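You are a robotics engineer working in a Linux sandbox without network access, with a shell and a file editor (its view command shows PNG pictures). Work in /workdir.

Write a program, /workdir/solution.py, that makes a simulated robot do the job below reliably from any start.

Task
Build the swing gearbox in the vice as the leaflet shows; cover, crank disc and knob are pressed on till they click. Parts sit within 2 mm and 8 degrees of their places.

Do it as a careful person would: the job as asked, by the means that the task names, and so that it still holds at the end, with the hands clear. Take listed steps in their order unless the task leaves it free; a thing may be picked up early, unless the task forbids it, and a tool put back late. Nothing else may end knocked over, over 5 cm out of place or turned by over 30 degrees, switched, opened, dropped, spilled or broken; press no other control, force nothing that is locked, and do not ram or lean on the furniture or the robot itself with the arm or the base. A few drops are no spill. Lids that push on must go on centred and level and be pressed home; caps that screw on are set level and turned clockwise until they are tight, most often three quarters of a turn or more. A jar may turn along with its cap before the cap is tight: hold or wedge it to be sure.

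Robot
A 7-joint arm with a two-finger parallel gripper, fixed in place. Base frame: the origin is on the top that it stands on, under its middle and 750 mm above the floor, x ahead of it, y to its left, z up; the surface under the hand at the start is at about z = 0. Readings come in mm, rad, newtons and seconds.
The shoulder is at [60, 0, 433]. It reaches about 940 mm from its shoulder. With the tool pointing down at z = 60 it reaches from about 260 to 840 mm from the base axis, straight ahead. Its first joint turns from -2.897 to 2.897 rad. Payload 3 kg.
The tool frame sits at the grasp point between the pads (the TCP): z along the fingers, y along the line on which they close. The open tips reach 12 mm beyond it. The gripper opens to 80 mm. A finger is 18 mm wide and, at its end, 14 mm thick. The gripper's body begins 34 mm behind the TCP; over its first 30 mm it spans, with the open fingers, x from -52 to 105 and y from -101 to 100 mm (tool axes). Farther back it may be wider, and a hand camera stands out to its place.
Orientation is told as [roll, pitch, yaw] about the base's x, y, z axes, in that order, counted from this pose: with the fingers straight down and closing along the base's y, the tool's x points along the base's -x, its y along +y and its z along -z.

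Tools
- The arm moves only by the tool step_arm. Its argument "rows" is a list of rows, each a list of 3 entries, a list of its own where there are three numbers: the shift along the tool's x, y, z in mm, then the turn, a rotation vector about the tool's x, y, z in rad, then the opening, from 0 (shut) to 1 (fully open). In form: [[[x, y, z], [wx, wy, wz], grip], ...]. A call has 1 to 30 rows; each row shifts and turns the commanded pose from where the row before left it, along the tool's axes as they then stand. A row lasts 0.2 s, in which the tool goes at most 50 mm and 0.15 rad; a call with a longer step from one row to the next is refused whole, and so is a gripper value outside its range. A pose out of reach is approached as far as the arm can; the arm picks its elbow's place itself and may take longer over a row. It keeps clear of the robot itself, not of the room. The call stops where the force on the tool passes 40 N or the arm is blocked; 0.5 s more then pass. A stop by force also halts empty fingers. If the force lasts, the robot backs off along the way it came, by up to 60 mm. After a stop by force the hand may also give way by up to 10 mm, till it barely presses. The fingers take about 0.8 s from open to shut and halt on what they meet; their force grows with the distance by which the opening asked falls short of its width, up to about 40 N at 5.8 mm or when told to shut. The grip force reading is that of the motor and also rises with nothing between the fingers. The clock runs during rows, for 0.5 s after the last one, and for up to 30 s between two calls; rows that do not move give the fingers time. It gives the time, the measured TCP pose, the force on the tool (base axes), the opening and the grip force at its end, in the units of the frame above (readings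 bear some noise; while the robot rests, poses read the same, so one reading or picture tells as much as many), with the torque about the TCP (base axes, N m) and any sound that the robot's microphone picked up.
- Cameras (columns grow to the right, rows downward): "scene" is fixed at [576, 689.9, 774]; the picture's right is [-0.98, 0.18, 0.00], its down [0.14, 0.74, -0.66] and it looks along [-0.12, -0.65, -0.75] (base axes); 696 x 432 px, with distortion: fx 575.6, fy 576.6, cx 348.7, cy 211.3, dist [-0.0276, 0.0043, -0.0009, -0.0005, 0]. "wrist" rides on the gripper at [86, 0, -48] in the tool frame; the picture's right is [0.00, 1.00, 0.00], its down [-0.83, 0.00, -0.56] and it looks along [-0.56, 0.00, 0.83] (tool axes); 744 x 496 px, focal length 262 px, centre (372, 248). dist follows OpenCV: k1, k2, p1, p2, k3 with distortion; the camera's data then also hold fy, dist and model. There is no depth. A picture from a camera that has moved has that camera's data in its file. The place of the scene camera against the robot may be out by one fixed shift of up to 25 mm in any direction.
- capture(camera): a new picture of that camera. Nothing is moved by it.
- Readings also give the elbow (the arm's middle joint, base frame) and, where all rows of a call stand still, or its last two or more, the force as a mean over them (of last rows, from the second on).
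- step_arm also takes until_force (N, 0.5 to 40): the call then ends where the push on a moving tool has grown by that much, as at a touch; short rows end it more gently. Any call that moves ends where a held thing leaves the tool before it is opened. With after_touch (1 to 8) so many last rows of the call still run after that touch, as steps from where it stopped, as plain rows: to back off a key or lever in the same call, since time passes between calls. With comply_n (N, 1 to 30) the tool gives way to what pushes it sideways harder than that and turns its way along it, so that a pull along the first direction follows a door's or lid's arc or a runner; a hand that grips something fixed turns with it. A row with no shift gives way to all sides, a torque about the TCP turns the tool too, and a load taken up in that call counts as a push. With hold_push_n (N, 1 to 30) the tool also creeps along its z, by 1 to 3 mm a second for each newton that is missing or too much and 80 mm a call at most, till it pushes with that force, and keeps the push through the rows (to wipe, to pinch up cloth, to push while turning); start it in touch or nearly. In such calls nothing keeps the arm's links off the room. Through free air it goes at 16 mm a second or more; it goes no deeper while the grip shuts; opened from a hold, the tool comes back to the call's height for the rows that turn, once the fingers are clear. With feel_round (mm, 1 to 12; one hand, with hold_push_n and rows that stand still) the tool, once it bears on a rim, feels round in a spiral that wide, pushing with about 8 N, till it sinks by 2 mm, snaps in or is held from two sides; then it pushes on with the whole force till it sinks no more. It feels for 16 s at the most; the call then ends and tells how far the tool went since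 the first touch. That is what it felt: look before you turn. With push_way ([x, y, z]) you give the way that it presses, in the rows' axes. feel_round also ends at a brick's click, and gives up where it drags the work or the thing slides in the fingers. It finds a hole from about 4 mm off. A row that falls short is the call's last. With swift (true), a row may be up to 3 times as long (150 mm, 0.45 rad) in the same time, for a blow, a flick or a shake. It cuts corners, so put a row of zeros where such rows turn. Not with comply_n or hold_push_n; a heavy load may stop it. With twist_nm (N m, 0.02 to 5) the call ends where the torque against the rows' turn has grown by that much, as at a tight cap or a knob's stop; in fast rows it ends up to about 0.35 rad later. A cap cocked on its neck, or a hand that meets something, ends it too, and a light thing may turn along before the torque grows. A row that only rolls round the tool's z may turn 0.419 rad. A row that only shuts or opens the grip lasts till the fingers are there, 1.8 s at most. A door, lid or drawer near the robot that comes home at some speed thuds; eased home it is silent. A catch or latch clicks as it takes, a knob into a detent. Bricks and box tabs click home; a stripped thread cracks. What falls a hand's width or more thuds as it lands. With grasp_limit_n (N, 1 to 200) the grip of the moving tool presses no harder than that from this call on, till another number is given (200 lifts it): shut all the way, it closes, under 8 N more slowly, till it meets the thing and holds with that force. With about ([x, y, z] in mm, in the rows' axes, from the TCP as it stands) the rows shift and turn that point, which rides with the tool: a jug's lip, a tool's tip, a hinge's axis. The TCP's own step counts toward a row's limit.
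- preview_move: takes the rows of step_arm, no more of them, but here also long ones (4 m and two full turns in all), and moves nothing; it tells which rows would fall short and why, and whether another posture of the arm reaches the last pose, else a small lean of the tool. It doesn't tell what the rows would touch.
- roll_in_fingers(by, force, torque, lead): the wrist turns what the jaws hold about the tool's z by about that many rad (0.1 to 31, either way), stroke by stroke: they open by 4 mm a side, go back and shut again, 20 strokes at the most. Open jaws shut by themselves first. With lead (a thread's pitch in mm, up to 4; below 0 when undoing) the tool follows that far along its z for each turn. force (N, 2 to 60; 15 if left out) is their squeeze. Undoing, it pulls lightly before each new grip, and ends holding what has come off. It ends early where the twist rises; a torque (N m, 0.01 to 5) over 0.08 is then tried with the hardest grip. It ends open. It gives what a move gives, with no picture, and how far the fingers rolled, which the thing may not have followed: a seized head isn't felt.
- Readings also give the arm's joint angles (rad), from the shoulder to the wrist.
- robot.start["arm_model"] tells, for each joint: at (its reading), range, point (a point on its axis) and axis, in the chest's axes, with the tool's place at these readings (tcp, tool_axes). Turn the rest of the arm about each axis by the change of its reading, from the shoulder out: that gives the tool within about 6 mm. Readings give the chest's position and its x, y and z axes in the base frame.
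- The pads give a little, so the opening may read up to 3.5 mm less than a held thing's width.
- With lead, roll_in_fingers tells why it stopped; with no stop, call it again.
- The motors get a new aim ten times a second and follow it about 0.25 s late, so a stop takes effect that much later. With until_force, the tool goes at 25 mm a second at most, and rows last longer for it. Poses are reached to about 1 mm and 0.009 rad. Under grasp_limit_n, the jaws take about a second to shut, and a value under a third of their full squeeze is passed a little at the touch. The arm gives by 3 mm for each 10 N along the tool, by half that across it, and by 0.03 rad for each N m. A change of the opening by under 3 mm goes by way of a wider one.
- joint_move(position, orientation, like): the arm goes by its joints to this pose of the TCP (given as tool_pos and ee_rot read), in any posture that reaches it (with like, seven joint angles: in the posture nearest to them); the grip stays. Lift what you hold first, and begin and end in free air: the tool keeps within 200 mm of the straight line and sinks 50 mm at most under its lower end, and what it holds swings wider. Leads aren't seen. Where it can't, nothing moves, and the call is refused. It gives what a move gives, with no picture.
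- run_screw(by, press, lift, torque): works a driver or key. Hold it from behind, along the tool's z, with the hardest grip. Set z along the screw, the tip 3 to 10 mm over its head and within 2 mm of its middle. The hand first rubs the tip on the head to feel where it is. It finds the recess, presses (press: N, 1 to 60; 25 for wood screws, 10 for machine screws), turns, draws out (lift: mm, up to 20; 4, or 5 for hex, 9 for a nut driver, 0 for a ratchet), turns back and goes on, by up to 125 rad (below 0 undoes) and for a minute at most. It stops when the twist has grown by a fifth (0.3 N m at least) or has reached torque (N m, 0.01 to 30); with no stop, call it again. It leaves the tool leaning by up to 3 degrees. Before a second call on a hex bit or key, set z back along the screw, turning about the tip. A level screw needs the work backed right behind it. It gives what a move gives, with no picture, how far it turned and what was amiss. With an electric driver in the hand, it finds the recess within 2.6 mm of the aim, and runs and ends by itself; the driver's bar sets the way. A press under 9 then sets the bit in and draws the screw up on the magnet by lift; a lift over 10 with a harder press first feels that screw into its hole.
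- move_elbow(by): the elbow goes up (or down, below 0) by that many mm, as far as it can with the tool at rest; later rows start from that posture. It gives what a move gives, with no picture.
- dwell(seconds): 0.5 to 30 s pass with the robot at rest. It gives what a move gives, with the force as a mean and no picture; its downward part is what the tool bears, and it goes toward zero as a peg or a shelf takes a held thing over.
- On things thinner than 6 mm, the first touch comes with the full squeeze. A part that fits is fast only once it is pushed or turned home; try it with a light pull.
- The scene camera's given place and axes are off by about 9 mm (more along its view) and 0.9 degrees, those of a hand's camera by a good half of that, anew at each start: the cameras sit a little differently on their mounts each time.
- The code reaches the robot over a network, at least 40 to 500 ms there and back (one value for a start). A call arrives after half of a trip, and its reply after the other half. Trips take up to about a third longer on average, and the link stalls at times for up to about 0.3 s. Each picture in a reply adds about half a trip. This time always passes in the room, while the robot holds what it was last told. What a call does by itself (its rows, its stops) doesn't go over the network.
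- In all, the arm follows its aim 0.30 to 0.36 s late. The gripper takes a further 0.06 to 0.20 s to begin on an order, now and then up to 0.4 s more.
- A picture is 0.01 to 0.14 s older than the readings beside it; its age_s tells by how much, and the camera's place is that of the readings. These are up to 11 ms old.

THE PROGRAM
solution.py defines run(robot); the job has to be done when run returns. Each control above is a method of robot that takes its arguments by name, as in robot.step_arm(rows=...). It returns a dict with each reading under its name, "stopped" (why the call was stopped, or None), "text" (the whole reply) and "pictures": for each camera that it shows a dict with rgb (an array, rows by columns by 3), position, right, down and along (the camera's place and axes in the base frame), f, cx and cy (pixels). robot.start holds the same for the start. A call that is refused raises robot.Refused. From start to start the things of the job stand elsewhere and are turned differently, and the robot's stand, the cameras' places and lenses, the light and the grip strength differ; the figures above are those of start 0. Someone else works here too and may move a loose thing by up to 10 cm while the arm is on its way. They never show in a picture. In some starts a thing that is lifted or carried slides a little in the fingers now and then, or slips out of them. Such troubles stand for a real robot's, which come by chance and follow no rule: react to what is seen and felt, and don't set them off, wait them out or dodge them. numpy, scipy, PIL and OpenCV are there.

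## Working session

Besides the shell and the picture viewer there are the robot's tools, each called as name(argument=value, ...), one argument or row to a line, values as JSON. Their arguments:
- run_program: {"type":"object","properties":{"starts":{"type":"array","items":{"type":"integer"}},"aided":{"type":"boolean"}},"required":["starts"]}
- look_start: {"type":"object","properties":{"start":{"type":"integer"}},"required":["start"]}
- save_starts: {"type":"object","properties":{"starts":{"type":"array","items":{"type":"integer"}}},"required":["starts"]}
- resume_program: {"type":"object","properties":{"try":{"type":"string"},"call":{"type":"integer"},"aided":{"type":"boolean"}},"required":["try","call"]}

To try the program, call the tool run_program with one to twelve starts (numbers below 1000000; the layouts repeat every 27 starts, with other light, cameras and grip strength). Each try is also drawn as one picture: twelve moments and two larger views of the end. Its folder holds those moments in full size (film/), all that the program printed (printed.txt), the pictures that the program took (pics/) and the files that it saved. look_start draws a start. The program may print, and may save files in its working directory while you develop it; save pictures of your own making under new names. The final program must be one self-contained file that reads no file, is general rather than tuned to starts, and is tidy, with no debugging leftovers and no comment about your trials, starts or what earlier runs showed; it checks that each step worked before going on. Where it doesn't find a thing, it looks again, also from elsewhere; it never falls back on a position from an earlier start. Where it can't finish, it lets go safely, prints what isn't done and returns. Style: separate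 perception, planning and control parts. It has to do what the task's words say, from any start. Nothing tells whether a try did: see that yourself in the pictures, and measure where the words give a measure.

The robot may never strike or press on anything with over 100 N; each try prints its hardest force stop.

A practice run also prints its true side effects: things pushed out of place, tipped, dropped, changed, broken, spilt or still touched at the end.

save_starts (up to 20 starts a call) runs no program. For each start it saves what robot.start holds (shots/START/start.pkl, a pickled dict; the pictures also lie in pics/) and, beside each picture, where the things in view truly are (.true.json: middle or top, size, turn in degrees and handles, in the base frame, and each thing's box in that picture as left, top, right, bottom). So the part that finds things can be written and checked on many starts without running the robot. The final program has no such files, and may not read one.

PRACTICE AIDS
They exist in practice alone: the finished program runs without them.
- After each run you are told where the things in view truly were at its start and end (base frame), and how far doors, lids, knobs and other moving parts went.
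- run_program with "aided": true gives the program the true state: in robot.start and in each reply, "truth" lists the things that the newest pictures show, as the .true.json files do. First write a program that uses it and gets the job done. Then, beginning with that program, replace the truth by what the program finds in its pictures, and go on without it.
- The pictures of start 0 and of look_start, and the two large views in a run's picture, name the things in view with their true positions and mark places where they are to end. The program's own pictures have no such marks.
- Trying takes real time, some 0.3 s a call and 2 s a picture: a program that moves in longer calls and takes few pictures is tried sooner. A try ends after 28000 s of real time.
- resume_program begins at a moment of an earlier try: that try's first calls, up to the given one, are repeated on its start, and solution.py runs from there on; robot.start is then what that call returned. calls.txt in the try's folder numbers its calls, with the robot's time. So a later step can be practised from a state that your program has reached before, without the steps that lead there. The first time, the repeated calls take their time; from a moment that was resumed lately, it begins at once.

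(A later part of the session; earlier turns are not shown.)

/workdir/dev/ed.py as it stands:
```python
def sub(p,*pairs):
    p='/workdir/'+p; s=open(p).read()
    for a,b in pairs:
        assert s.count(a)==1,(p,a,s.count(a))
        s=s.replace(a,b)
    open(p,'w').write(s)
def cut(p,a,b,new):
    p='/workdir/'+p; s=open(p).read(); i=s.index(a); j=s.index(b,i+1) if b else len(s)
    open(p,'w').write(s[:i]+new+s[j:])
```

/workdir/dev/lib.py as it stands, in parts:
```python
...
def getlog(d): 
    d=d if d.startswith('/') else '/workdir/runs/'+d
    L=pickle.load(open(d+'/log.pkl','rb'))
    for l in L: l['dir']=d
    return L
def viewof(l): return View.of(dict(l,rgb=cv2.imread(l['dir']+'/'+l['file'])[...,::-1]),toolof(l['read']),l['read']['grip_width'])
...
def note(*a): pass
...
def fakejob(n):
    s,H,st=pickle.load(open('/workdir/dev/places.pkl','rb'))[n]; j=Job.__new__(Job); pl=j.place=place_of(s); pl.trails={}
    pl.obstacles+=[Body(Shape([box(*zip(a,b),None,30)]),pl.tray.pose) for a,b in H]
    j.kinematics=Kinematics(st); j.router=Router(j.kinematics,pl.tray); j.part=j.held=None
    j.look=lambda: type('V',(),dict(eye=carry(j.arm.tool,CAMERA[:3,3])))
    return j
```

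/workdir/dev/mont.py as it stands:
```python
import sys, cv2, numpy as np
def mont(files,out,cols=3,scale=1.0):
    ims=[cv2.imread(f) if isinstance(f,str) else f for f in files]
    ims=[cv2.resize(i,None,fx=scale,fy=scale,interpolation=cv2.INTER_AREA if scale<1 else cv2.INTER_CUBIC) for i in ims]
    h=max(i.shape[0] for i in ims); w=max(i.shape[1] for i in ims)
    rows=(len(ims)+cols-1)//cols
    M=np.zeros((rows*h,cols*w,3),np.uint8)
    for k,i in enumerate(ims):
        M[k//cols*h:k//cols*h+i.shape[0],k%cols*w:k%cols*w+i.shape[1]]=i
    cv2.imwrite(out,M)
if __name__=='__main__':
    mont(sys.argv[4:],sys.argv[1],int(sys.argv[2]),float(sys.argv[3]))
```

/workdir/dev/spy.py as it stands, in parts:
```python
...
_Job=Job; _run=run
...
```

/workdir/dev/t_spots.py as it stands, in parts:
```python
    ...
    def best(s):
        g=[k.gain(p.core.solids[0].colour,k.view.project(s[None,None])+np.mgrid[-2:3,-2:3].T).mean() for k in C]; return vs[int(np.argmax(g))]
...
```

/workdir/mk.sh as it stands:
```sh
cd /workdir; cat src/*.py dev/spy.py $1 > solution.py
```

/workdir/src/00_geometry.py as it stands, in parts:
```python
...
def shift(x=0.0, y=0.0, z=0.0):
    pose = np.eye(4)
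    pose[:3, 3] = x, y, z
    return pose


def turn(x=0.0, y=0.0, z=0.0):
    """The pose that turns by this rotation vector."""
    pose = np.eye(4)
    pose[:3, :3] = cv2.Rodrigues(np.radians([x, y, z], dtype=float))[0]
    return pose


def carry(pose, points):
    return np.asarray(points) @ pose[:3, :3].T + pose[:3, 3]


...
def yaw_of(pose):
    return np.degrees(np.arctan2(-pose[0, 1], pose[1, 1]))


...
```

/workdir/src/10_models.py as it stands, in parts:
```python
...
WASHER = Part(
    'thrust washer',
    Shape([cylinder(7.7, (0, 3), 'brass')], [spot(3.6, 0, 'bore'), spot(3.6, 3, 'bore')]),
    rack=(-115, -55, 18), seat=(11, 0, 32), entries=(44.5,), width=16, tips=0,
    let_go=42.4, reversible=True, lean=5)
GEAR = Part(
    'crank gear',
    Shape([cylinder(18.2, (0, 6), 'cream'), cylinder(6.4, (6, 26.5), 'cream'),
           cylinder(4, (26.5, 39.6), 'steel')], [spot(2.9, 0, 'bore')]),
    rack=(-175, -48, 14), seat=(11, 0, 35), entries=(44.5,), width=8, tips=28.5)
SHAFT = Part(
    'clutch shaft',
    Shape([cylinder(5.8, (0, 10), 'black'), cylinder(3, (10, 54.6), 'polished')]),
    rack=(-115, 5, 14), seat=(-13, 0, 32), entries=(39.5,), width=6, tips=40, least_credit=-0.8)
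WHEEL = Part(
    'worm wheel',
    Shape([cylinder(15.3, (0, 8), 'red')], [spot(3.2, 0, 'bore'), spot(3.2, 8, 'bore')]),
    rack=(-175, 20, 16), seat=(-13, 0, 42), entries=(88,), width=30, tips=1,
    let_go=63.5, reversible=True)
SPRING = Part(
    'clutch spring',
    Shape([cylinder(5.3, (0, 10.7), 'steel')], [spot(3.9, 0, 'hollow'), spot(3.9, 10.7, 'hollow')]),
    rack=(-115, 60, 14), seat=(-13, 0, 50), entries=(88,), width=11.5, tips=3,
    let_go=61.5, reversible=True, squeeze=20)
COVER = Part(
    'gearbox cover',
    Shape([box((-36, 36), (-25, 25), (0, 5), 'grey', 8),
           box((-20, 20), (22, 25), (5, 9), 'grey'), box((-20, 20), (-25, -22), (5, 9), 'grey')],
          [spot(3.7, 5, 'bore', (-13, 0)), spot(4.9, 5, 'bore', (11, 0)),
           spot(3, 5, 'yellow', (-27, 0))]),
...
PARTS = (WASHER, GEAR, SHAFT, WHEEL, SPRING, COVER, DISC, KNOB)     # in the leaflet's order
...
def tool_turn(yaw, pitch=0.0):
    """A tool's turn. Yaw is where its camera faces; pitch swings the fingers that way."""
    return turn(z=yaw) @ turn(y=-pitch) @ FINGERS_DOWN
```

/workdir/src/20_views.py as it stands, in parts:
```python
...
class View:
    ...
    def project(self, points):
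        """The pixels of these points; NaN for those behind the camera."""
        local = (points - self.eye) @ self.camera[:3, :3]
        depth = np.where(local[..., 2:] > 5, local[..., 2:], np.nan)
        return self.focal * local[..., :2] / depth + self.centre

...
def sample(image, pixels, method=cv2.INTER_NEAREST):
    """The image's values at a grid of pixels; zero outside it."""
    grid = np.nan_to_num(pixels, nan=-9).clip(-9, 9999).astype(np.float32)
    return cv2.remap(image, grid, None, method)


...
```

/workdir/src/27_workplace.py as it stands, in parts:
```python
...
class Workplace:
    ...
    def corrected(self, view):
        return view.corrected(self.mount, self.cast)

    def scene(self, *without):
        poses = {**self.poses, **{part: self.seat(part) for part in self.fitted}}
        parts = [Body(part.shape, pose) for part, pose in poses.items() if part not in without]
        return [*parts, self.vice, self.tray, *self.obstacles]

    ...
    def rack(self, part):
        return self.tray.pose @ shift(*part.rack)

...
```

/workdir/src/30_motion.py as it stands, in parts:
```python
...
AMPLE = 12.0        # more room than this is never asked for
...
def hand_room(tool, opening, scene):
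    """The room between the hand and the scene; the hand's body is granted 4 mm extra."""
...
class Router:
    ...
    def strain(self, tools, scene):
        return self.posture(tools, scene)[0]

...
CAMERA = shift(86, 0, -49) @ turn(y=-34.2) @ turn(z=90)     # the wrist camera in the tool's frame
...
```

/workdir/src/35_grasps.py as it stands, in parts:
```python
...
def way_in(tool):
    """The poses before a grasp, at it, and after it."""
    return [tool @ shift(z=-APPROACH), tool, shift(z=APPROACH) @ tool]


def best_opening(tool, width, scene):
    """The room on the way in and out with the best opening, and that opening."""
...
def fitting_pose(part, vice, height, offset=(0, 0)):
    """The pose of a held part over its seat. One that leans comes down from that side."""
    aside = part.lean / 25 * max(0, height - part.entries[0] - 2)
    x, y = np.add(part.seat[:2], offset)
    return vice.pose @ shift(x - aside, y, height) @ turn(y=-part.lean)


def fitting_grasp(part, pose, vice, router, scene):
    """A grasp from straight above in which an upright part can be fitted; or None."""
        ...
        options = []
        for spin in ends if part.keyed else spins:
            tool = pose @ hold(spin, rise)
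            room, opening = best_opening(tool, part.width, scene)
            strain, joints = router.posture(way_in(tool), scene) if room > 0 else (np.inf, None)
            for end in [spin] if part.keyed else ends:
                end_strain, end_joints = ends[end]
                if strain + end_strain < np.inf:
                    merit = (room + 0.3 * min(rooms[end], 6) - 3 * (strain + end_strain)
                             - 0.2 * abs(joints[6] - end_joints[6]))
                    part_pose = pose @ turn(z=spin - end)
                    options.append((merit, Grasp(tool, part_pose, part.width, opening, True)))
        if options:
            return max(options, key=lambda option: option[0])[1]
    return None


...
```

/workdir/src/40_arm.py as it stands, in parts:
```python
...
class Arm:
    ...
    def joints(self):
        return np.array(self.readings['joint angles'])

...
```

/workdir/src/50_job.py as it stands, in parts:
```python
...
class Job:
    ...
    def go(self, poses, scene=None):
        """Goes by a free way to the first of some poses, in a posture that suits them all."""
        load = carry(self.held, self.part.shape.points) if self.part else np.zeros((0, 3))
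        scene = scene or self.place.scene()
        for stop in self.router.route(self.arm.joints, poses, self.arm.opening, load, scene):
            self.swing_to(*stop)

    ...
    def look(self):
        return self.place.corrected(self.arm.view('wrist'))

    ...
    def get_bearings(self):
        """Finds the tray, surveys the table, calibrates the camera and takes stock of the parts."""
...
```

View /workdir/v/a.png

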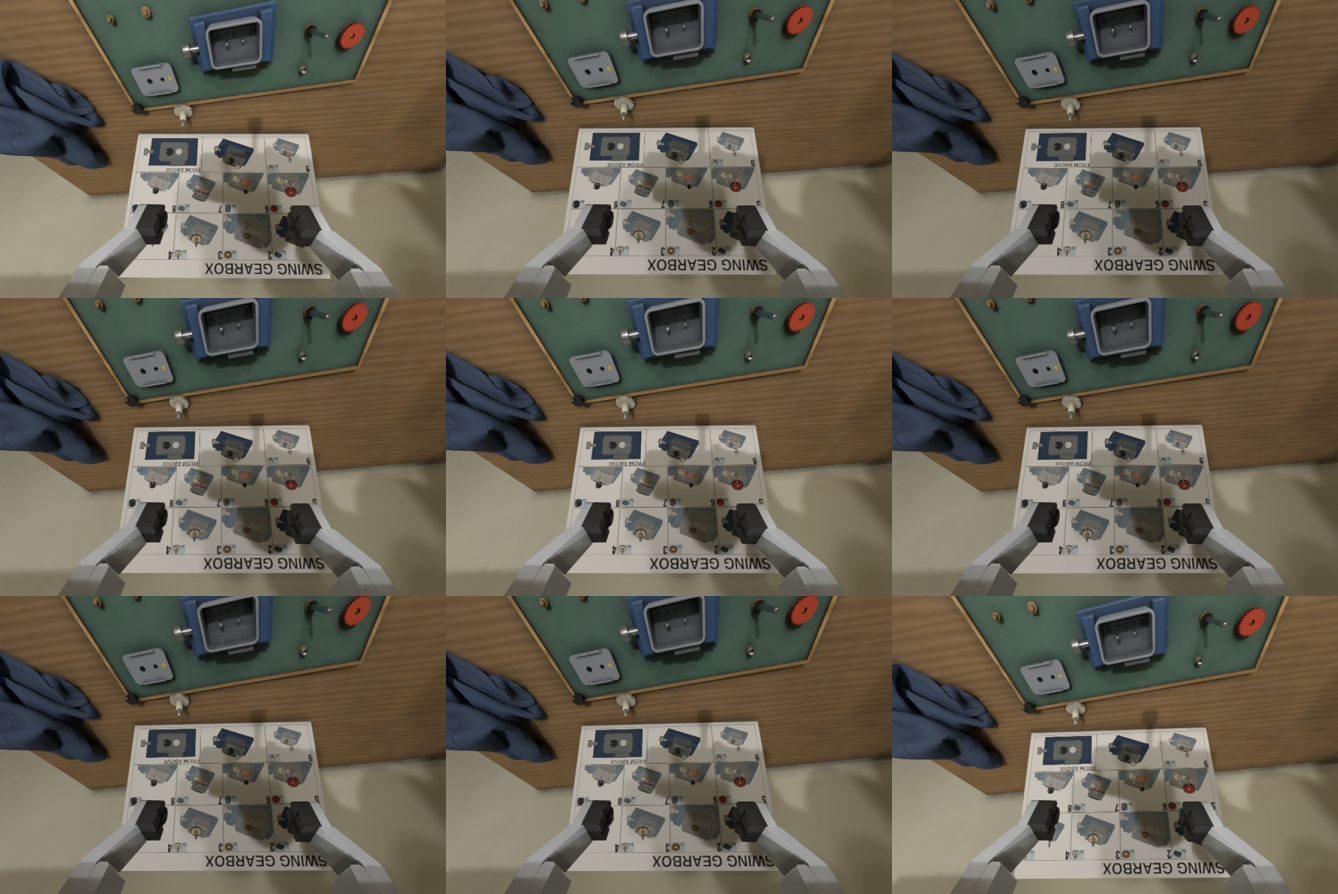

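```bash
cd /workdir && cat > dev/x_leaf.py <<'EOF'


def build(job):
    job.get_bearings(); pl=job.place; F=pl.obstacles[2].pose; sc=pl.scene()
    for y in (45,130,215):
        for x in (-150,-50,50,150):
            T=carry(F,(x,y,0)); opts=[]
            for D,pitch,yaw in itertools.product((105,120,140,170),range(-60,61,10),range(0,360,30)):
                R=pl.tray.pose@tool_turn(yaw,pitch); R[:3,3]=0; C=R@CAMERA
                P=shift(*(T-D*C[:3,2]-C[:3,3]))@R; c=-C[:3,2]@F[:3,2]
                if c>0.6: opts.append((D/c,P))
            for _,P in sorted(opts,key=lambda o:o[0]):
                if hand_room(P,80,sc)>=AMPLE and job.router.strain([P],sc)<1.0:
                    try: job.go([P]); job.look(); break
                    except Setback as e: note(e)
_Job.build=build
EOF
sh mk.sh dev/x_leaf.py
```

```text
(no output)
```

run_program(
  starts=[20],
  aided=true,
)

```text
start 20: the program ran to its end; ended at 142 s after 60 calls; force stops 0; side effects: none; picture: runs/056_start20/film.png
truly, at the start (base frame, mm): thrust washer middle [477.0, 180.0, 20.0], turned -135.0 degrees; crank gear middle [600.0, 1.0, 21.0], turned 144.0 degrees; clutch shaft middle [520.0, 138.0, 42.0], turned -135.0 degrees; worm wheel middle [573.0, 170.0, 20.0], turned -135.0 degrees; clutch spring middle [559.0, 99.0, 20.0], turned -135.0 degrees; gearbox cover middle [361.0, -71.0, 21.0], turned -135.0 degrees; crank disc middle [450.0, -26.0, 16.0], turned 177.0 degrees; pull knob middle [491.0, -4.0, 19.0], turned 17.0 degrees; gearbox housing middle [429.0, 54.0, 35.0], turned -135.0 degrees; gearbox tray middle [435.0, 60.0, 11.0], turned -135.0 degrees
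truly, at the end (base frame, mm): thrust washer middle [477.0, 180.0, 20.0], turned -135.0 degrees; crank gear middle [600.0, 1.0, 21.0], turned 144.0 degrees; clutch shaft middle [520.0, 138.0, 42.0], turned -135.0 degrees; worm wheel middle [573.0, 170.0, 20.0], turned -135.0 degrees; clutch spring middle [559.0, 99.0, 20.0], turned -135.0 degrees; gearbox cover middle [361.0, -71.0, 21.0], turned -135.0 degrees; crank disc middle [450.0, -26.0, 16.0], turned 177.0 degrees; pull knob middle [491.0, -4.0, 19.0], turned 17.0 degrees; gearbox housing middle [429.0, 54.0, 35.0], turned -135.0 degrees; gearbox tray middle [435.0, 60.0, 11.0], turned -135.0 degrees; gearbox leaflet middle [652.0, -156.0, 133.0], turned -133.0 degrees
Not fitted: thrust washer, crank gear, clutch shaft, worm wheel, clutch spring, gearbox cover, crank disc, pull knob.
```

```bash
cd /workdir && ./py - <<'EOF'
from lib import *
L=[l for l in getlog('056_start20') if l['tag']=='look']; print(len(L))
S=3.6; ims=[]
for y in (215,130,45):
  for x in (-150,-50,50,150):
    G=np.mgrid[x-56:x+56:1/S,y+46:y-46:-1/S,0:1].T[0]; best=[]
    for l in L:
        s=l['state']; v=viewof(l).corrected(s['mount'],s['cast']); px=v.project(carry(s['leaflet'],G))
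        q=np.nan_to_num(np.minimum(norm(np.gradient(px,axis=0),axis=-1),norm(np.gradient(px,axis=1),axis=-1))).mean()*sample(v.clear,px).mean()**3
        best.append((q,sample(np.exp(v.image)-10,px,cv2.INTER_CUBIC)))
    im=max(best,key=lambda b:b[0])[1]; ims.append((255*(im/np.percentile(im,98)).clip(0,1)**.8).astype(np.uint8)[...,::-1])
mont(ims,'/workdir/v/a.png',4)
EOF
```

```text
11
```

View /workdir/v/a.png

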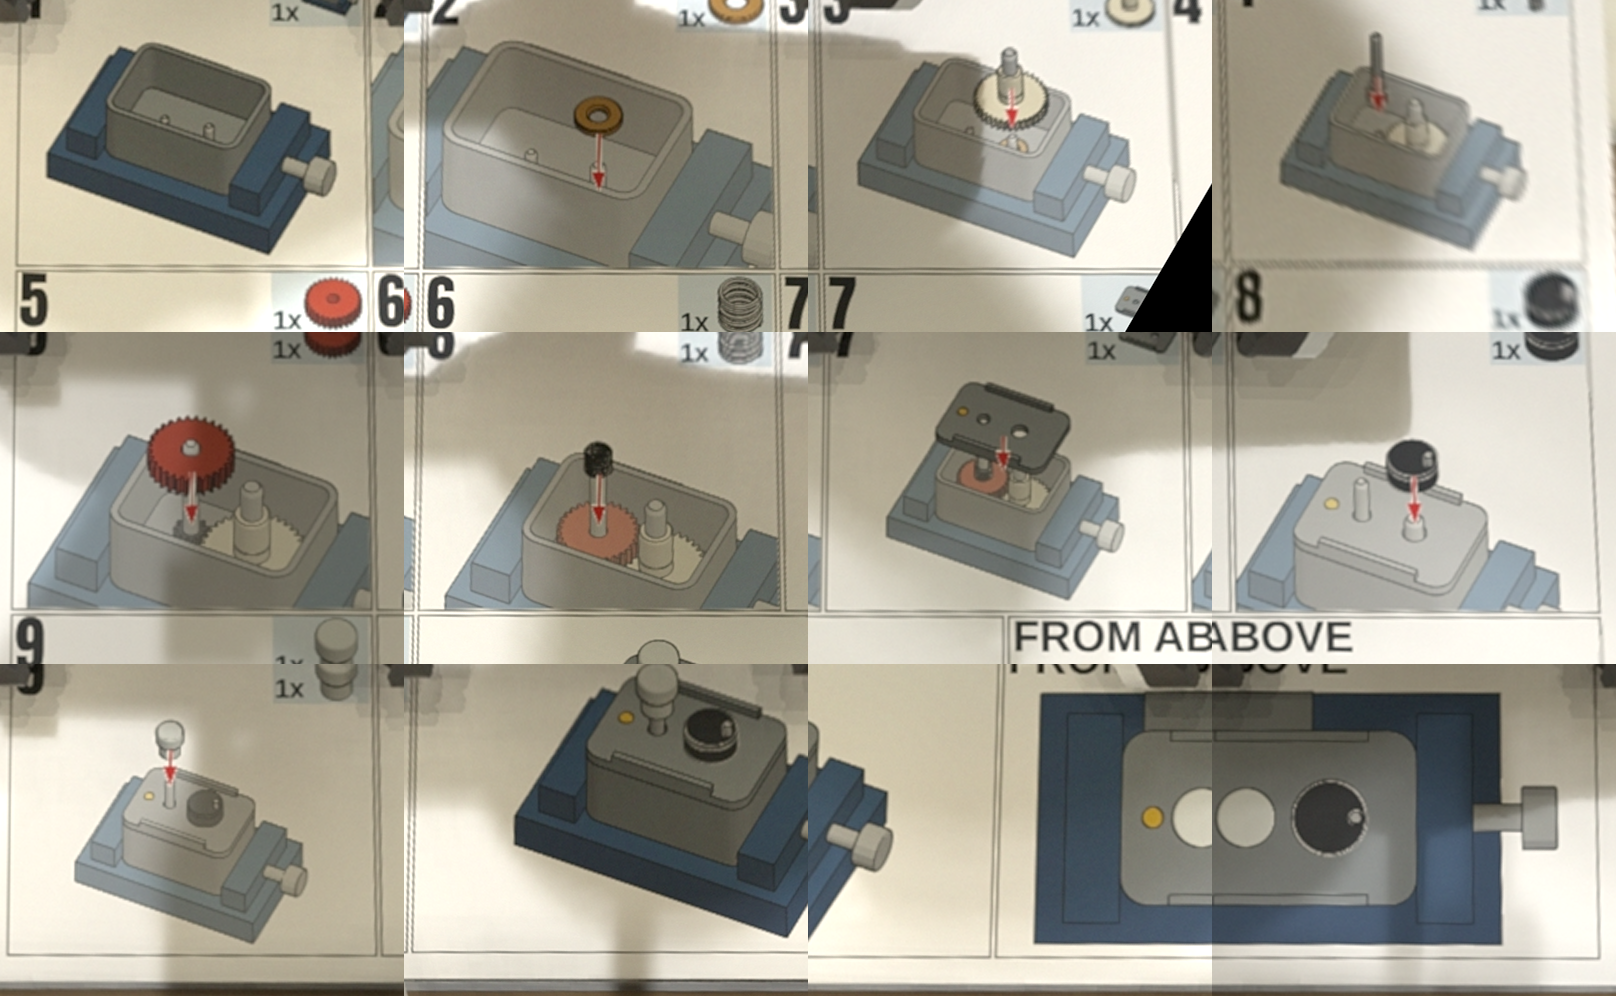

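```bash
cd /workdir && cat > dev/t_spin.py <<'EOF'
from lib import *
seen=set()
for n in range(27):
    try: j=fakejob(n)
    except Exception as e: continue
    pl=j.place; out=[]; pl.fitted=[]
    for p in (WASHER,SHAFT,WHEEL,SPRING,COVER): pl.poses[p]=pl.rack(p)
    for p in PARTS[:5]:
        if p is not GEAR:
            sc=pl.scene(p); g=fitting_grasp(p,pl.poses[p],pl.vice,j.router,sc); held=inv(g.tool)@g.part_pose
            e=[fitting_pose(p,pl.vice,h)@inv(held) for h in (p.lowest,p.hover)]
            out.append('%s d%d end%d s%.1f/%.1f r%.1f/%.1f'%(p.name.split()[1][:2],round(yaw_of(inv(pl.poses[p])@g.part_pose)),round(yaw_of(inv(pl.vice.pose)@e[0])),j.router.strain(way_in(g.tool),sc),j.router.strain(e,sc),best_opening(g.tool,p.width,sc)[0],hand_room(e[0],p.width-1,sc)))
        pl.poses.pop(p,None); pl.fitted.append(p)
    k=(tuple(pl.tray.pose[:2,3].round(-1)),tuple(o.split()[1] for o in out))
    if k not in seen: print(n,pl.tray.pose[:2,3].round(),' | '.join(out))
    seen.add(k)
EOF
./py t_spin.py > /tmp/a &
sleep 5; cp -r src /tmp/src_before_spin; cat > /tmp/a.py <<'EOF'
from ed import *
sub('src/35_grasps.py', ('''                    merit = (room + 0.3 * min(rooms[end], 6) - 3 * (strain + end_strain)
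                             - 0.2 * abs(joints[6] - end_joints[6]))
                    part_pose = pose @ turn(z=spin - end)
''','''                    part_pose = pose @ turn(z=spin - end)
                    keeps_its_turn = abs(yaw_of(inv(vice.pose) @ part_pose)) < 5
                    merit = (room + 0.3 * min(rooms[end], 6) - 3 * (strain + end_strain)
                             - 0.2 * abs(joints[6] - end_joints[6]) + 0.5 * keeps_its_turn)
'''))
EOF
./py /tmp/a.py; ./py t_spin.py > /tmp/b; wait; cat /tmp/a; echo; cat /tmp/b
```

```text
0 [540. 166.] wa d-10 end90 s0.0/0.0 r7.5/0.4 | sh d0 end150 s0.0/0.0 r7.8/7.9 | wh d0 end140 s0.0/0.0 r7.5/2.5 | sp d0 end140 s0.1/0.0 r7.3/2.2
1 [500. 215.] wa d-20 end90 s0.1/0.0 r7.5/0.4 | sh d50 end-30 s0.3/0.0 r7.8/7.9 | wh d80 end-40 s0.6/0.0 r7.5/2.5 | sp d60 end-30 s0.3/0.0 r7.3/2.3
3 [505. 131.] wa d-10 end-90 s0.0/0.3 r7.5/0.4 | sh d0 end150 s0.0/0.0 r7.8/7.9 | wh d10 end140 s0.0/0.0 r7.5/2.5 | sp d-20 end150 s0.3/0.0 r7.3/2.3
4 [499. 215.] wa d-20 end90 s0.1/0.0 r7.5/0.4 | sh d50 end-30 s0.3/0.0 r7.8/7.9 | wh d80 end140 s0.3/0.0 r7.5/2.5 | sp d60 end140 s0.3/0.0 r7.3/2.2
6 [450. 264.] wa d-30 end90 s0.0/0.0 r7.5/0.4 | sh d10 end-10 s0.0/0.0 r7.8/10.7 | wh d80 end-40 s0.3/0.0 r7.5/2.5 | sp d60 end50 s0.3/0.0 r7.3/2.2
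8 [ 450. -265.] wa d-10 end90 s0.0/0.0 r7.5/0.4 | sh d10 end150 s0.0/0.0 r7.8/7.9 | wh d10 end140 s0.0/0.0 r7.5/2.5 | sp d0 end180 s0.0/0.0 r7.3/2.2
10 [450. 265.] wa d-30 end90 s0.0/0.0 r7.5/0.4 | sh d10 end-10 s0.0/0.0 r7.8/10.7 | wh d80 end-40 s0.3/0.0 r7.5/2.5 | sp d60 end50 s0.3/0.0 r7.3/2.3
13 [449. 265.] wa d-50 end90 s0.0/0.0 r6.3/0.4 | sh d10 end170 s0.0/0.0 r7.8/10.7 | wh d80 end-40 s0.3/0.0 r7.5/2.5 | sp d60 end50 s0.3/0.0 r7.3/2.2
15 [470.  95.] wa d-10 end90 s0.0/0.3 r7.5/0.4 | sh d10 end150 s0.0/0.0 r7.8/7.9 | wh d10 end140 s0.0/0.0 r7.5/2.5 | sp d-20 end-130 s0.3/0.0 r7.3/2.3
16 [ 505. -131.] wa d-30 end90 s0.4/0.0 r7.5/0.4 | sh d60 end-10 s0.3/0.0 r7.8/10.7 | wh d90 end130 s0.6/0.0 r7.5/2.5 | sp d70 end40 s0.3/0.0 r7.3/2.2
20 [435.  60.] wa d-10 end90 s0.0/0.3 r7.5/0.4 | sh d10 end-170 s0.0/0.0 r7.8/10.7 | wh d10 end160 s0.2/0.1 r7.5/2.5 | sp d-30 end50 s0.3/0.1 r7.3/2.2
22 [ 506. -130.] wa d-30 end90 s0.3/0.0 r7.5/0.4 | sh d60 end0 s0.3/0.0 r7.8/11.3 | wh d90 end-50 s0.6/0.0 r7.5/2.5 | sp d70 end30 s0.3/0.0 r7.3/2.2
23 [500. 214.] wa d-30 end90 s0.1/0.0 r7.3/0.4 | sh d50 end170 s0.3/0.0 r7.8/10.7 | wh d80 end-40 s0.6/0.0 r7.5/2.5 | sp d60 end-30 s0.3/0.0 r7.3/2.2

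0 [540. 166.] wa d0 end90 s0.0/0.0 r7.3/0.4 | sh d0 end150 s0.0/0.0 r7.8/7.9 | wh d0 end140 s0.0/0.0 r7.5/2.5 | sp d0 end140 s0.1/0.0 r7.3/2.2
1 [500. 215.] wa d0 end90 s0.1/0.0 r7.3/0.4 | sh d0 end0 s0.3/0.0 r7.8/11.3 | wh d0 end-170 s0.6/0.0 r7.5/2.5 | sp d0 end150 s0.3/0.0 r7.3/2.3
3 [505. 131.] wa d0 end-90 s0.0/0.3 r7.3/0.4 | sh d0 end150 s0.0/0.0 r7.8/7.9 | wh d0 end140 s0.0/0.0 r7.5/2.5 | sp d0 end130 s0.3/0.0 r7.3/2.3
4 [499. 215.] wa d0 end90 s0.1/0.0 r7.3/0.4 | sh d0 end-150 s0.3/0.0 r7.8/7.9 | wh d0 end-150 s0.3/0.0 r7.5/2.5 | sp d0 end-150 s0.3/0.0 r7.3/2.2
6 [450. 264.] wa d0 end90 s0.0/0.0 r7.3/0.4 | sh d0 end150 s0.0/0.0 r7.8/7.9 | wh d0 end30 s0.3/0.0 r7.5/2.5 | sp d0 end30 s0.3/0.0 r7.3/2.2
8 [ 450. -265.] wa d0 end-90 s0.0/0.0 r7.3/0.4 | sh d0 end150 s0.0/0.0 r7.8/7.9 | wh d0 end140 s0.0/0.0 r7.5/2.5 | sp d0 end180 s0.0/0.0 r7.3/2.2
10 [450. 265.] wa d0 end90 s0.0/0.0 r7.3/0.4 | sh d0 end0 s0.0/0.0 r7.8/11.3 | wh d0 end-140 s0.3/0.0 r7.5/2.5 | sp d0 end170 s0.3/0.0 r7.3/2.3
13 [449. 265.] wa d-50 end90 s0.0/0.0 r6.3/0.4 | sh d0 end30 s0.0/0.0 r7.8/7.9 | wh d0 end140 s0.3/0.0 r7.5/2.5 | sp d0 end140 s0.3/0.0 r7.3/2.3
15 [470.  95.] wa d0 end-90 s0.0/0.3 r7.3/0.4 | sh d0 end150 s0.0/0.0 r7.8/7.9 | wh d0 end140 s0.0/0.0 r7.5/2.5 | sp d0 end130 s0.3/0.0 r7.3/2.2
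16 [ 505. -131.] wa d0 end90 s0.4/0.0 r7.3/0.4 | sh d0 end0 s0.3/0.0 r7.8/11.3 | wh d0 end20 s0.6/0.0 r7.5/2.5 | sp d0 end160 s0.3/0.0 r7.3/2.3
20 [435.  60.] wa d0 end90 s0.0/0.3 r7.3/0.4 | sh d0 end-30 s0.0/0.0 r7.8/7.9 | wh d0 end150 s0.2/0.1 r7.5/2.5 | sp d0 end140 s0.3/0.1 r7.3/2.2
22 [ 506. -130.] wa d0 end90 s0.3/0.0 r7.3/0.4 | sh d0 end-150 s0.3/0.0 r7.8/7.9 | wh d0 end-140 s0.6/0.0 r7.5/2.5 | sp d0 end-150 s0.3/0.0 r7.3/2.2
```

```bash
cd /workdir && sh mk.sh && grep -c keeps_its_turn solution.py
```

```text
2
```

run_program(
  starts=[148,149,150,151,152,153,154,155,156,157,158,159],
  aided=true,
)

```text
start 148: the program ran to its end; ended at 416 s after 248 calls; force stops 0; side effects: none; picture: runs/057_start148/film.png
truly, at the start (base frame, mm): thrust washer middle [335.0, 210.0, 20.0], turned 0.0 degrees; crank gear middle [378.0, 198.0, 29.0], turned 1.0 degrees; clutch shaft middle [335.0, 270.0, 42.0], turned 0.0 degrees; worm wheel middle [275.0, 285.0, 20.0], turned 0.0 degrees; clutch spring middle [335.0, 325.0, 20.0], turned 0.0 degrees; gearbox cover middle [595.0, 305.0, 21.0], turned 0.0 degrees; crank disc middle [517.0, 352.0, 19.0], turned 144.0 degrees; pull knob middle [465.0, 189.0, 19.0], turned 32.0 degrees; gearbox housing middle [458.0, 265.0, 35.0], turned 0.0 degrees; gearbox tray middle [450.0, 265.0, 11.0], turned 0.0 degrees; gearbox leaflet middle [510.0, 555.0, 133.0], turned 2.0 degrees
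truly, at the end (base frame, mm): clutch shaft middle [437.0, 264.0, 60.0], turned -1.0 degrees; gearbox cover middle [450.0, 265.0, 67.0], turned 0.0 degrees; crank disc middle [461.0, 265.0, 76.0], turned -1.0 degrees; pull knob middle [437.0, 264.0, 90.0], turned 31.0 degrees; gearbox housing middle [458.0, 265.0, 35.0], turned 0.0 degrees; gearbox tray middle [450.0, 265.0, 11.0], turned 0.0 degrees; gearbox leaflet middle [510.0, 555.0, 133.0], turned 2.0 degrees
The gearbox is built.

start 149: the program ran to its end; ended at 511 s after 289 calls; force stops 0; side effects: none; picture: runs/057_start149/film.png
truly, at the start (base frame, mm): thrust washer middle [335.0, 210.0, 20.0], turned 0.0 degrees; crank gear middle [486.0, 144.0, 21.0], turned -61.0 degrees; clutch shaft middle [335.0, 270.0, 42.0], turned 0.0 degrees; worm wheel middle [275.0, 285.0, 20.0], turned 0.0 degrees; clutch spring middle [335.0, 325.0, 20.0], turned 0.0 degrees; gearbox cover middle [595.0, 305.0, 21.0], turned 0.0 degrees; crank disc middle [556.0, 121.0, 8.0], turned 176.0 degrees; pull knob middle [437.0, 362.0, 24.0], turned -91.0 degrees; gearbox housing middle [458.0, 265.0, 35.0], turned 0.0 degrees; gearbox tray middle [450.0, 265.0, 11.0], turned 0.0 degrees
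truly, at the end (base frame, mm): clutch shaft middle [437.0, 265.0, 60.0], turned 0.0 degrees; gearbox cover middle [450.0, 265.0, 67.0], turned 0.0 degrees; crank disc middle [461.0, 265.0, 76.0], turned -1.0 degrees; pull knob middle [437.0, 265.0, 90.0], turned -87.0 degrees; gearbox housing middle [458.0, 265.0, 35.0], turned 0.0 degrees; gearbox tray middle [450.0, 265.0, 11.0], turned 0.0 degrees; gearbox leaflet middle [559.0, 545.0, 133.0], turned -7.0 degrees
worm wheel: the held thing left the tool.
worm wheel: the held thing left the tool.
The gearbox is built.

start 150: the program ran to its end; ended at 446 s after 252 calls; force stops 0; side effects: none; picture: runs/057_start150/film.png
truly, at the start (base frame, mm): thrust washer middle [513.0, 216.0, 20.0], turned -135.0 degrees; crank gear middle [556.0, 66.0, 31.0], turned -103.0 degrees; clutch shaft middle [555.0, 173.0, 42.0], turned -135.0 degrees; worm wheel middle [608.0, 205.0, 20.0], turned -135.0 degrees; clutch spring middle [594.0, 134.0, 20.0], turned -135.0 degrees; gearbox cover middle [396.0, -35.0, 21.0], turned -135.0 degrees; crank disc middle [652.0, 174.0, 16.0], turned -112.0 degrees; pull knob middle [349.0, 31.0, 19.0], turned 136.0 degrees; gearbox housing middle [465.0, 90.0, 35.0], turned -135.0 degrees; gearbox tray middle [470.0, 95.0, 11.0], turned -135.0 degrees; gearbox leaflet middle [695.0, -117.0, 133.0], turned -136.0 degrees
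truly, at the end (base frame, mm): clutch shaft middle [478.0, 103.0, 60.0], turned -136.0 degrees; gearbox cover middle [469.0, 94.0, 67.0], turned -135.0 degrees; crank disc middle [461.0, 86.0, 76.0], turned -136.0 degrees; pull knob middle [478.0, 103.0, 90.0], turned 131.0 degrees; gearbox housing middle [463.0, 88.0, 35.0], turned -135.0 degrees; gearbox tray middle [470.0, 95.0, 11.0], turned -135.0 degrees; gearbox leaflet middle [695.0, -117.0, 133.0], turned -136.0 degrees
The gearbox is built.

start 151: the program ran to its end; ended at 522 s after 303 calls; force stops 0; side effects: none; picture: runs/057_start151/film.png
truly, at the start (base frame, mm): thrust washer middle [385.0, -88.0, 20.0], turned -45.0 degrees; crank gear middle [555.0, 6.0, 21.0], turned -19.0 degrees; clutch shaft middle [428.0, -46.0, 42.0], turned -45.0 degrees; worm wheel middle [396.0, 7.0, 20.0], turned -45.0 degrees; clutch spring middle [467.0, -7.0, 20.0], turned -45.0 degrees; gearbox cover middle [636.0, -205.0, 21.0], turned -45.0 degrees; crank disc middle [504.0, -254.0, 19.0], turned -57.0 degrees; pull knob middle [436.0, -158.0, 19.0], turned 10.0 degrees; gearbox leaflet middle [729.0, 63.0, 133.0], turned -42.0 degrees; gearbox housing middle [511.0, -136.0, 35.0], turned -45.0 degrees; gearbox tray middle [506.0, -131.0, 11.0], turned -45.0 degrees
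truly, at the end (base frame, mm): clutch shaft middle [496.0, -122.0, 60.0], turned -29.0 degrees; gearbox cover middle [506.0, -131.0, 67.0], turned -45.0 degrees; crank disc middle [513.0, -138.0, 76.0], turned -43.0 degrees; pull knob middle [496.0, -122.0, 90.0], turned 4.0 degrees; gearbox housing middle [511.0, -136.0, 35.0], turned -45.0 degrees; gearbox tray middle [506.0, -131.0, 11.0], turned -45.0 degrees; gearbox leaflet middle [729.0, 63.0, 133.0], turned -42.0 degrees
crank disc: the held thing left the tool.
The gearbox is built.

start 152: the program ran to its end; ended at 452 s after 260 calls; force stops 0; side effects: none; picture: runs/057_start152/film.png
truly, at the start (base frame, mm): thrust washer middle [335.0, 210.0, 20.0], turned 0.0 degrees; crank gear middle [476.0, 340.0, 31.0], turned 133.0 degrees; clutch shaft middle [335.0, 270.0, 42.0], turned 0.0 degrees; worm wheel middle [275.0, 285.0, 20.0], turned 0.0 degrees; clutch spring middle [335.0, 325.0, 20.0], turned 0.0 degrees; gearbox cover middle [595.0, 305.0, 21.0], turned 0.0 degrees; crank disc middle [328.0, 396.0, 8.0], turned 148.0 degrees; pull knob middle [495.0, 152.0, 11.0], turned -33.0 degrees; gearbox housing middle [458.0, 265.0, 35.0], turned 0.0 degrees; gearbox tray middle [450.0, 265.0, 11.0], turned 0.0 degrees; gearbox leaflet middle [477.0, 558.0, 133.0], turned -2.0 degrees
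truly, at the end (base frame, mm): clutch shaft middle [437.0, 265.0, 60.0], turned 0.0 degrees; gearbox cover middle [450.0, 265.0, 67.0], turned 0.0 degrees; crank disc middle [461.0, 265.0, 76.0], turned 1.0 degrees; pull knob middle [437.0, 265.0, 90.0], turned -32.0 degrees; gearbox housing middle [458.0, 265.0, 35.0], turned 0.0 degrees; gearbox tray middle [450.0, 265.0, 11.0], turned 0.0 degrees; gearbox leaflet middle [477.0, 558.0, 133.0], turned -2.0 degrees
The gearbox is built.

start 153: the program ran to its end; ended at 495 s after 250 calls; force stops 0; side effects: none; picture: runs/057_start153/film.png
truly, at the start (base frame, mm): thrust washer middle [335.0, 210.0, 20.0], turned 0.0 degrees; crank gear middle [430.0, 386.0, 26.0], turned -172.0 degrees; clutch shaft middle [335.0, 270.0, 42.0], turned 0.0 degrees; worm wheel middle [275.0, 285.0, 20.0], turned 0.0 degrees; clutch spring middle [335.0, 325.0, 20.0], turned 0.0 degrees; gearbox cover middle [595.0, 305.0, 21.0], turned 0.0 degrees; crank disc middle [665.0, 322.0, 21.0], turned -177.0 degrees; pull knob middle [388.0, 203.0, 19.0], turned -116.0 degrees; gearbox housing middle [458.0, 265.0, 35.0], turned 0.0 degrees; gearbox tray middle [450.0, 265.0, 11.0], turned 0.0 degrees
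truly, at the end (base frame, mm): clutch shaft middle [438.0, 265.0, 60.0], turned 0.0 degrees; gearbox cover middle [450.0, 265.0, 67.0], turned 0.0 degrees; crank disc middle [461.0, 264.0, 76.0], turned 2.0 degrees; pull knob middle [438.0, 265.0, 90.0], turned -115.0 degrees; gearbox housing middle [458.0, 265.0, 35.0], turned 0.0 degrees; gearbox tray middle [450.0, 265.0, 11.0], turned 0.0 degrees; gearbox leaflet middle [508.0, 567.0, 133.0], turned -4.0 degrees
The gearbox is built.

start 154: the program ran to its end; ended at 462 s after 277 calls; force stops 0; side effects: none; picture: runs/057_start154/film.png
truly, at the start (base frame, mm): thrust washer middle [335.0, 210.0, 20.0], turned 0.0 degrees; crank gear middle [443.0, 112.0, 21.0], turned -88.0 degrees; clutch shaft middle [335.0, 270.0, 42.0], turned 0.0 degrees; worm wheel middle [275.0, 285.0, 20.0], turned 0.0 degrees; clutch spring middle [335.0, 325.0, 20.0], turned 0.0 degrees; gearbox cover middle [595.0, 305.0, 21.0], turned 0.0 degrees; crank disc middle [690.0, 288.0, 8.0], turned 20.0 degrees; pull knob middle [419.0, 388.0, 11.0], turned -149.0 degrees; gearbox housing middle [458.0, 265.0, 35.0], turned 0.0 degrees; gearbox leaflet middle [432.0, 561.0, 133.0], turned 4.0 degrees; gearbox tray middle [450.0, 265.0, 11.0], turned 0.0 degrees
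truly, at the end (base frame, mm): clutch shaft middle [437.0, 265.0, 60.0], turned 0.0 degrees; gearbox cover middle [450.0, 265.0, 67.0], turned 0.0 degrees; crank disc middle [461.0, 265.0, 76.0], turned 1.0 degrees; pull knob middle [437.0, 265.0, 90.0], turned -148.0 degrees; gearbox housing middle [458.0, 265.0, 35.0], turned 0.0 degrees; gearbox tray middle [450.0, 265.0, 11.0], turned 0.0 degrees; gearbox leaflet middle [432.0, 561.0, 133.0], turned 4.0 degrees
pull knob: it is no longer where it was.
The gearbox is built.

start 155: the program ran to its end; ended at 389 s after 225 calls; force stops 0; side effects: none; picture: runs/057_start155/film.png
truly, at the start (base frame, mm): thrust washer middle [477.0, 180.0, 20.0], turned -135.0 degrees; crank gear middle [600.0, 1.0, 21.0], turned 144.0 degrees; clutch shaft middle [520.0, 138.0, 42.0], turned -135.0 degrees; worm wheel middle [573.0, 170.0, 20.0], turned -135.0 degrees; clutch spring middle [559.0, 99.0, 20.0], turned -135.0 degrees; gearbox cover middle [361.0, -71.0, 21.0], turned -135.0 degrees; crank disc middle [450.0, -26.0, 16.0], turned 177.0 degrees; pull knob middle [491.0, -4.0, 19.0], turned 17.0 degrees; gearbox housing middle [429.0, 54.0, 35.0], turned -135.0 degrees; gearbox tray middle [435.0, 60.0, 11.0], turned -135.0 degrees; gearbox leaflet middle [652.0, -156.0, 133.0], turned -133.0 degrees
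truly, at the end (base frame, mm): clutch shaft middle [443.0, 68.0, 60.0], turned -135.0 degrees; gearbox cover middle [433.0, 59.0, 67.0], turned -135.0 degrees; crank disc middle [425.0, 51.0, 76.0], turned -136.0 degrees; pull knob middle [443.0, 68.0, 90.0], turned 15.0 degrees; gearbox housing middle [427.0, 53.0, 35.0], turned -135.0 degrees; gearbox tray middle [435.0, 60.0, 11.0], turned -135.0 degrees; gearbox leaflet middle [652.0, -156.0, 133.0], turned -133.0 degrees
The gearbox is built.

start 156: the program ran to its end; ended at 456 s after 255 calls; force stops 0; side effects: none; picture: runs/057_start156/film.png
truly, at the start (base frame, mm): thrust washer middle [548.0, 251.0, 20.0], turned -135.0 degrees; crank gear middle [549.0, 37.0, 34.0], turned 9.0 degrees; clutch shaft middle [590.0, 209.0, 42.0], turned -135.0 degrees; worm wheel middle [643.0, 240.0, 20.0], turned -135.0 degrees; clutch spring middle [629.0, 170.0, 20.0], turned -135.0 degrees; gearbox cover middle [431.0, 0.0, 21.0], turned -135.0 degrees; crank disc middle [672.0, 83.0, 8.0], turned 158.0 degrees; pull knob middle [261.0, 56.0, 11.0], turned -172.0 degrees; gearbox leaflet middle [674.0, -109.0, 133.0], turned -133.0 degrees; gearbox housing middle [500.0, 125.0, 35.0], turned -135.0 degrees; gearbox tray middle [506.0, 131.0, 11.0], turned -135.0 degrees; blue work shorts middle [237.0, -244.0, 29.0], its own corners (two of the hem, then the upper outer ends) [[180.0, -252.0, 2.0], [256.0, -313.0, 1.0], [256.0, -321.0, 35.0], [176.0, -306.0, 1.0]], the middle of its top edge [308.0, -299.0, 55.0], 24% lying open
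truly, at the end (base frame, mm): clutch shaft middle [515.0, 140.0, 60.0], turned -135.0 degrees; gearbox cover middle [505.0, 131.0, 67.0], turned -135.0 degrees; crank disc middle [497.0, 123.0, 76.0], turned -136.0 degrees; pull knob middle [515.0, 140.0, 90.0], turned 97.0 degrees; gearbox housing middle [500.0, 125.0, 35.0], turned -135.0 degrees; gearbox tray middle [506.0, 131.0, 11.0], turned -135.0 degrees; gearbox leaflet middle [674.0, -109.0, 133.0], turned -133.0 degrees
The gearbox is built.

start 157: the program ran to its end; ended at 338 s after 223 calls; force stops 0; side effects: none; picture: runs/057_start157/film.png
truly, at the start (base frame, mm): thrust washer middle [385.0, -88.0, 20.0], turned -45.0 degrees; crank gear middle [490.0, 64.0, 21.0], turned 139.0 degrees; clutch shaft middle [428.0, -46.0, 42.0], turned -45.0 degrees; worm wheel middle [396.0, 7.0, 20.0], turned -45.0 degrees; clutch spring middle [467.0, -7.0, 20.0], turned -45.0 degrees; gearbox cover middle [636.0, -205.0, 21.0], turned -45.0 degrees; crank disc middle [513.0, -306.0, 8.0], turned 93.0 degrees; pull knob middle [571.0, -250.0, 19.0], turned 40.0 degrees; gearbox leaflet middle [615.0, 132.0, 133.0], turned -44.0 degrees; gearbox housing middle [511.0, -136.0, 35.0], turned -45.0 degrees; gearbox tray middle [506.0, -131.0, 11.0], turned -45.0 degrees
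truly, at the end (base frame, mm): gearbox cover middle [506.0, -131.0, 67.0], turned -45.0 degrees; crank disc middle [513.0, -139.0, 76.0], turned -46.0 degrees; pull knob middle [496.0, -122.0, 90.0], turned 37.0 degrees; gearbox housing middle [511.0, -136.0, 35.0], turned -45.0 degrees; gearbox tray middle [506.0, -131.0, 11.0], turned -45.0 degrees; gearbox leaflet middle [615.0, 132.0, 133.0], turned -44.0 degrees
The gearbox is built.

start 158: the program ran to its end; ended at 483 s after 297 calls; force stops 0; side effects: none; picture: runs/057_start158/film.png
truly, at the start (base frame, mm): thrust washer middle [385.0, 160.0, 20.0], turned 0.0 degrees; crank gear middle [431.0, 134.0, 31.0], turned 6.0 degrees; clutch shaft middle [385.0, 220.0, 42.0], turned 0.0 degrees; worm wheel middle [325.0, 235.0, 20.0], turned 0.0 degrees; clutch spring middle [385.0, 275.0, 20.0], turned 0.0 degrees; gearbox cover middle [645.0, 255.0, 21.0], turned 0.0 degrees; crank disc middle [732.0, 257.0, 8.0], turned -51.0 degrees; pull knob middle [436.0, 364.0, 11.0], turned -92.0 degrees; gearbox leaflet middle [489.0, 493.0, 133.0], turned 1.0 degrees; gearbox housing middle [508.0, 215.0, 35.0], turned 0.0 degrees; gearbox tray middle [500.0, 215.0, 11.0], turned 0.0 degrees
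truly, at the end (base frame, mm): clutch shaft middle [487.0, 215.0, 60.0], turned 1.0 degrees; gearbox cover middle [500.0, 215.0, 67.0], turned 0.0 degrees; crank disc middle [511.0, 215.0, 76.0], turned 2.0 degrees; pull knob middle [487.0, 215.0, 90.0], turned -92.0 degrees; gearbox housing middle [508.0, 215.0, 35.0], turned 0.0 degrees; gearbox tray middle [500.0, 215.0, 11.0], turned 0.0 degrees; gearbox leaflet middle [489.0, 493.0, 133.0], turned 1.0 degrees
crank gear: something is in the way of setting it down.
crank gear: the held thing left the tool.
The gearbox is built.

start 159: the program ran to its end; ended at 654 s after 329 calls; force stops 0; side effects: none; picture: runs/057_start159/film.png
truly, at the start (base frame, mm): thrust washer middle [335.0, 210.0, 20.0], turned 0.0 degrees; crank gear middle [525.0, 387.0, 26.0], turned 31.0 degrees; clutch shaft middle [335.0, 270.0, 42.0], turned 0.0 degrees; worm wheel middle [275.0, 285.0, 20.0], turned 0.0 degrees; clutch spring middle [335.0, 325.0, 20.0], turned 0.0 degrees; gearbox cover middle [595.0, 305.0, 21.0], turned 0.0 degrees; crank disc middle [359.0, 424.0, 8.0], turned 175.0 degrees; pull knob middle [477.0, 131.0, 11.0], turned -87.0 degrees; gearbox housing middle [458.0, 265.0, 35.0], turned 0.0 degrees; gearbox tray middle [450.0, 265.0, 11.0], turned 0.0 degrees
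truly, at the end (base frame, mm): clutch shaft middle [437.0, 265.0, 60.0], turned 0.0 degrees; gearbox cover middle [450.0, 265.0, 67.0], turned 0.0 degrees; crank disc middle [461.0, 265.0, 76.0], turned 4.0 degrees; pull knob middle [437.0, 265.0, 90.0], turned 3.0 degrees; gearbox housing middle [458.0, 265.0, 35.0], turned 0.0 degrees; gearbox tray middle [450.0, 265.0, 11.0], turned 0.0 degrees; gearbox leaflet middle [460.0, 561.0, 133.0], turned 0.0 degrees
pull knob: stopped in row 1: the held thing left the tool.
The gearbox is built.
```

```bash
cd /workdir && ./py t_sum.py 057
```

```text
057_start148 n 8 xy 1.2 z 0.0..1.2 tilt 0 yaw 1 | thr 0 insp -0.5 pre 1.2 0.6 blue 0.89 snaps 3 F 5 ARM 99
057_start149 n 8 xy 1.6 z 0.0..1.2 tilt 0 yaw 1 | thr 0 insp -0.4 pre 1.2 0.6 blue 0.84 snaps 3 F 5 ARM 99
      # SETBACK worm wheel the held thing left the tool
      # SETBACK worm wheel the held thing left the tool
057_start150 n 8 xy 1.0 z 0.0..1.2 tilt 0 yaw 1 | thr 0 insp -1.1 pre 2.0 0.7 blue 0.81 snaps 3 F 2 ARM 99
      # REFUSED joint_move it found no way there; nothing moved
057_start151 n 8 xy 1.5 z 0.0..1.2 tilt 0 yaw 2 | thr 0 insp -0.1 pre 1.4 0.6 blue 0.89 snaps 3 F 4 ARM 99
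      # SETBACK crank disc the held thing left the tool
057_start152 n 8 xy 1.2 z 0.0..1.2 tilt 0 yaw 1 | thr 0 insp -1.2 pre -0.1 1.2 blue 0.90 snaps 3 F 3 ARM 99
057_start153 n 8 xy 1.2 z 0.0..1.2 tilt 0 yaw 2 | thr 0 insp -0.4 pre 1.5 0.9 blue 0.86 snaps 3 F 7 ARM 99
057_start154 n 8 xy 1.2 z 0.0..1.2 tilt 0 yaw 1 | thr 0 insp -1.2 pre -8.6 6.2 blue 0.90 snaps 3 F 3 ARM 99
      # SETBACK pull knob it is no longer where it was
057_start155 n 8 xy 1.1 z 0.0..1.2 tilt 0 yaw 1 | thr 0 insp -0.5 pre 1.5 0.7 blue 0.88 snaps 3 F 2 ARM 99
057_start156 n 8 xy 1.1 z 0.0..1.2 tilt 0 yaw 1 | thr 0 insp -0.4 pre 1.5 0.4 blue 0.88 snaps 3 F 4 ARM 99
057_start157 n 8 xy 1.5 z 0.0..1.2 tilt 0 yaw 1 | thr 0 insp -1.2 pre 1.1 0.8 blue 0.89 snaps 3 F 2 ARM 99
057_start158 n 8 xy 0.2 z 0.0..1.2 tilt 0 yaw 2 | thr 0 insp -1.5 pre 1.0 0.6 blue 0.91 snaps 3 F 5 ARM 99
      # SETBACK crank gear something is in the way of setting it down
      # SETBACK crank gear the held thing left the tool
057_start159 n 8 xy 1.0 z 0.0..1.2 tilt 0 yaw 4 | thr 0 insp -0.3 pre 0.8 0.5 blue 0.86 snaps 3 F 11 ARM 99 thud
      # SETBACK pull knob stopped in row 1: the held thing left the tool
```

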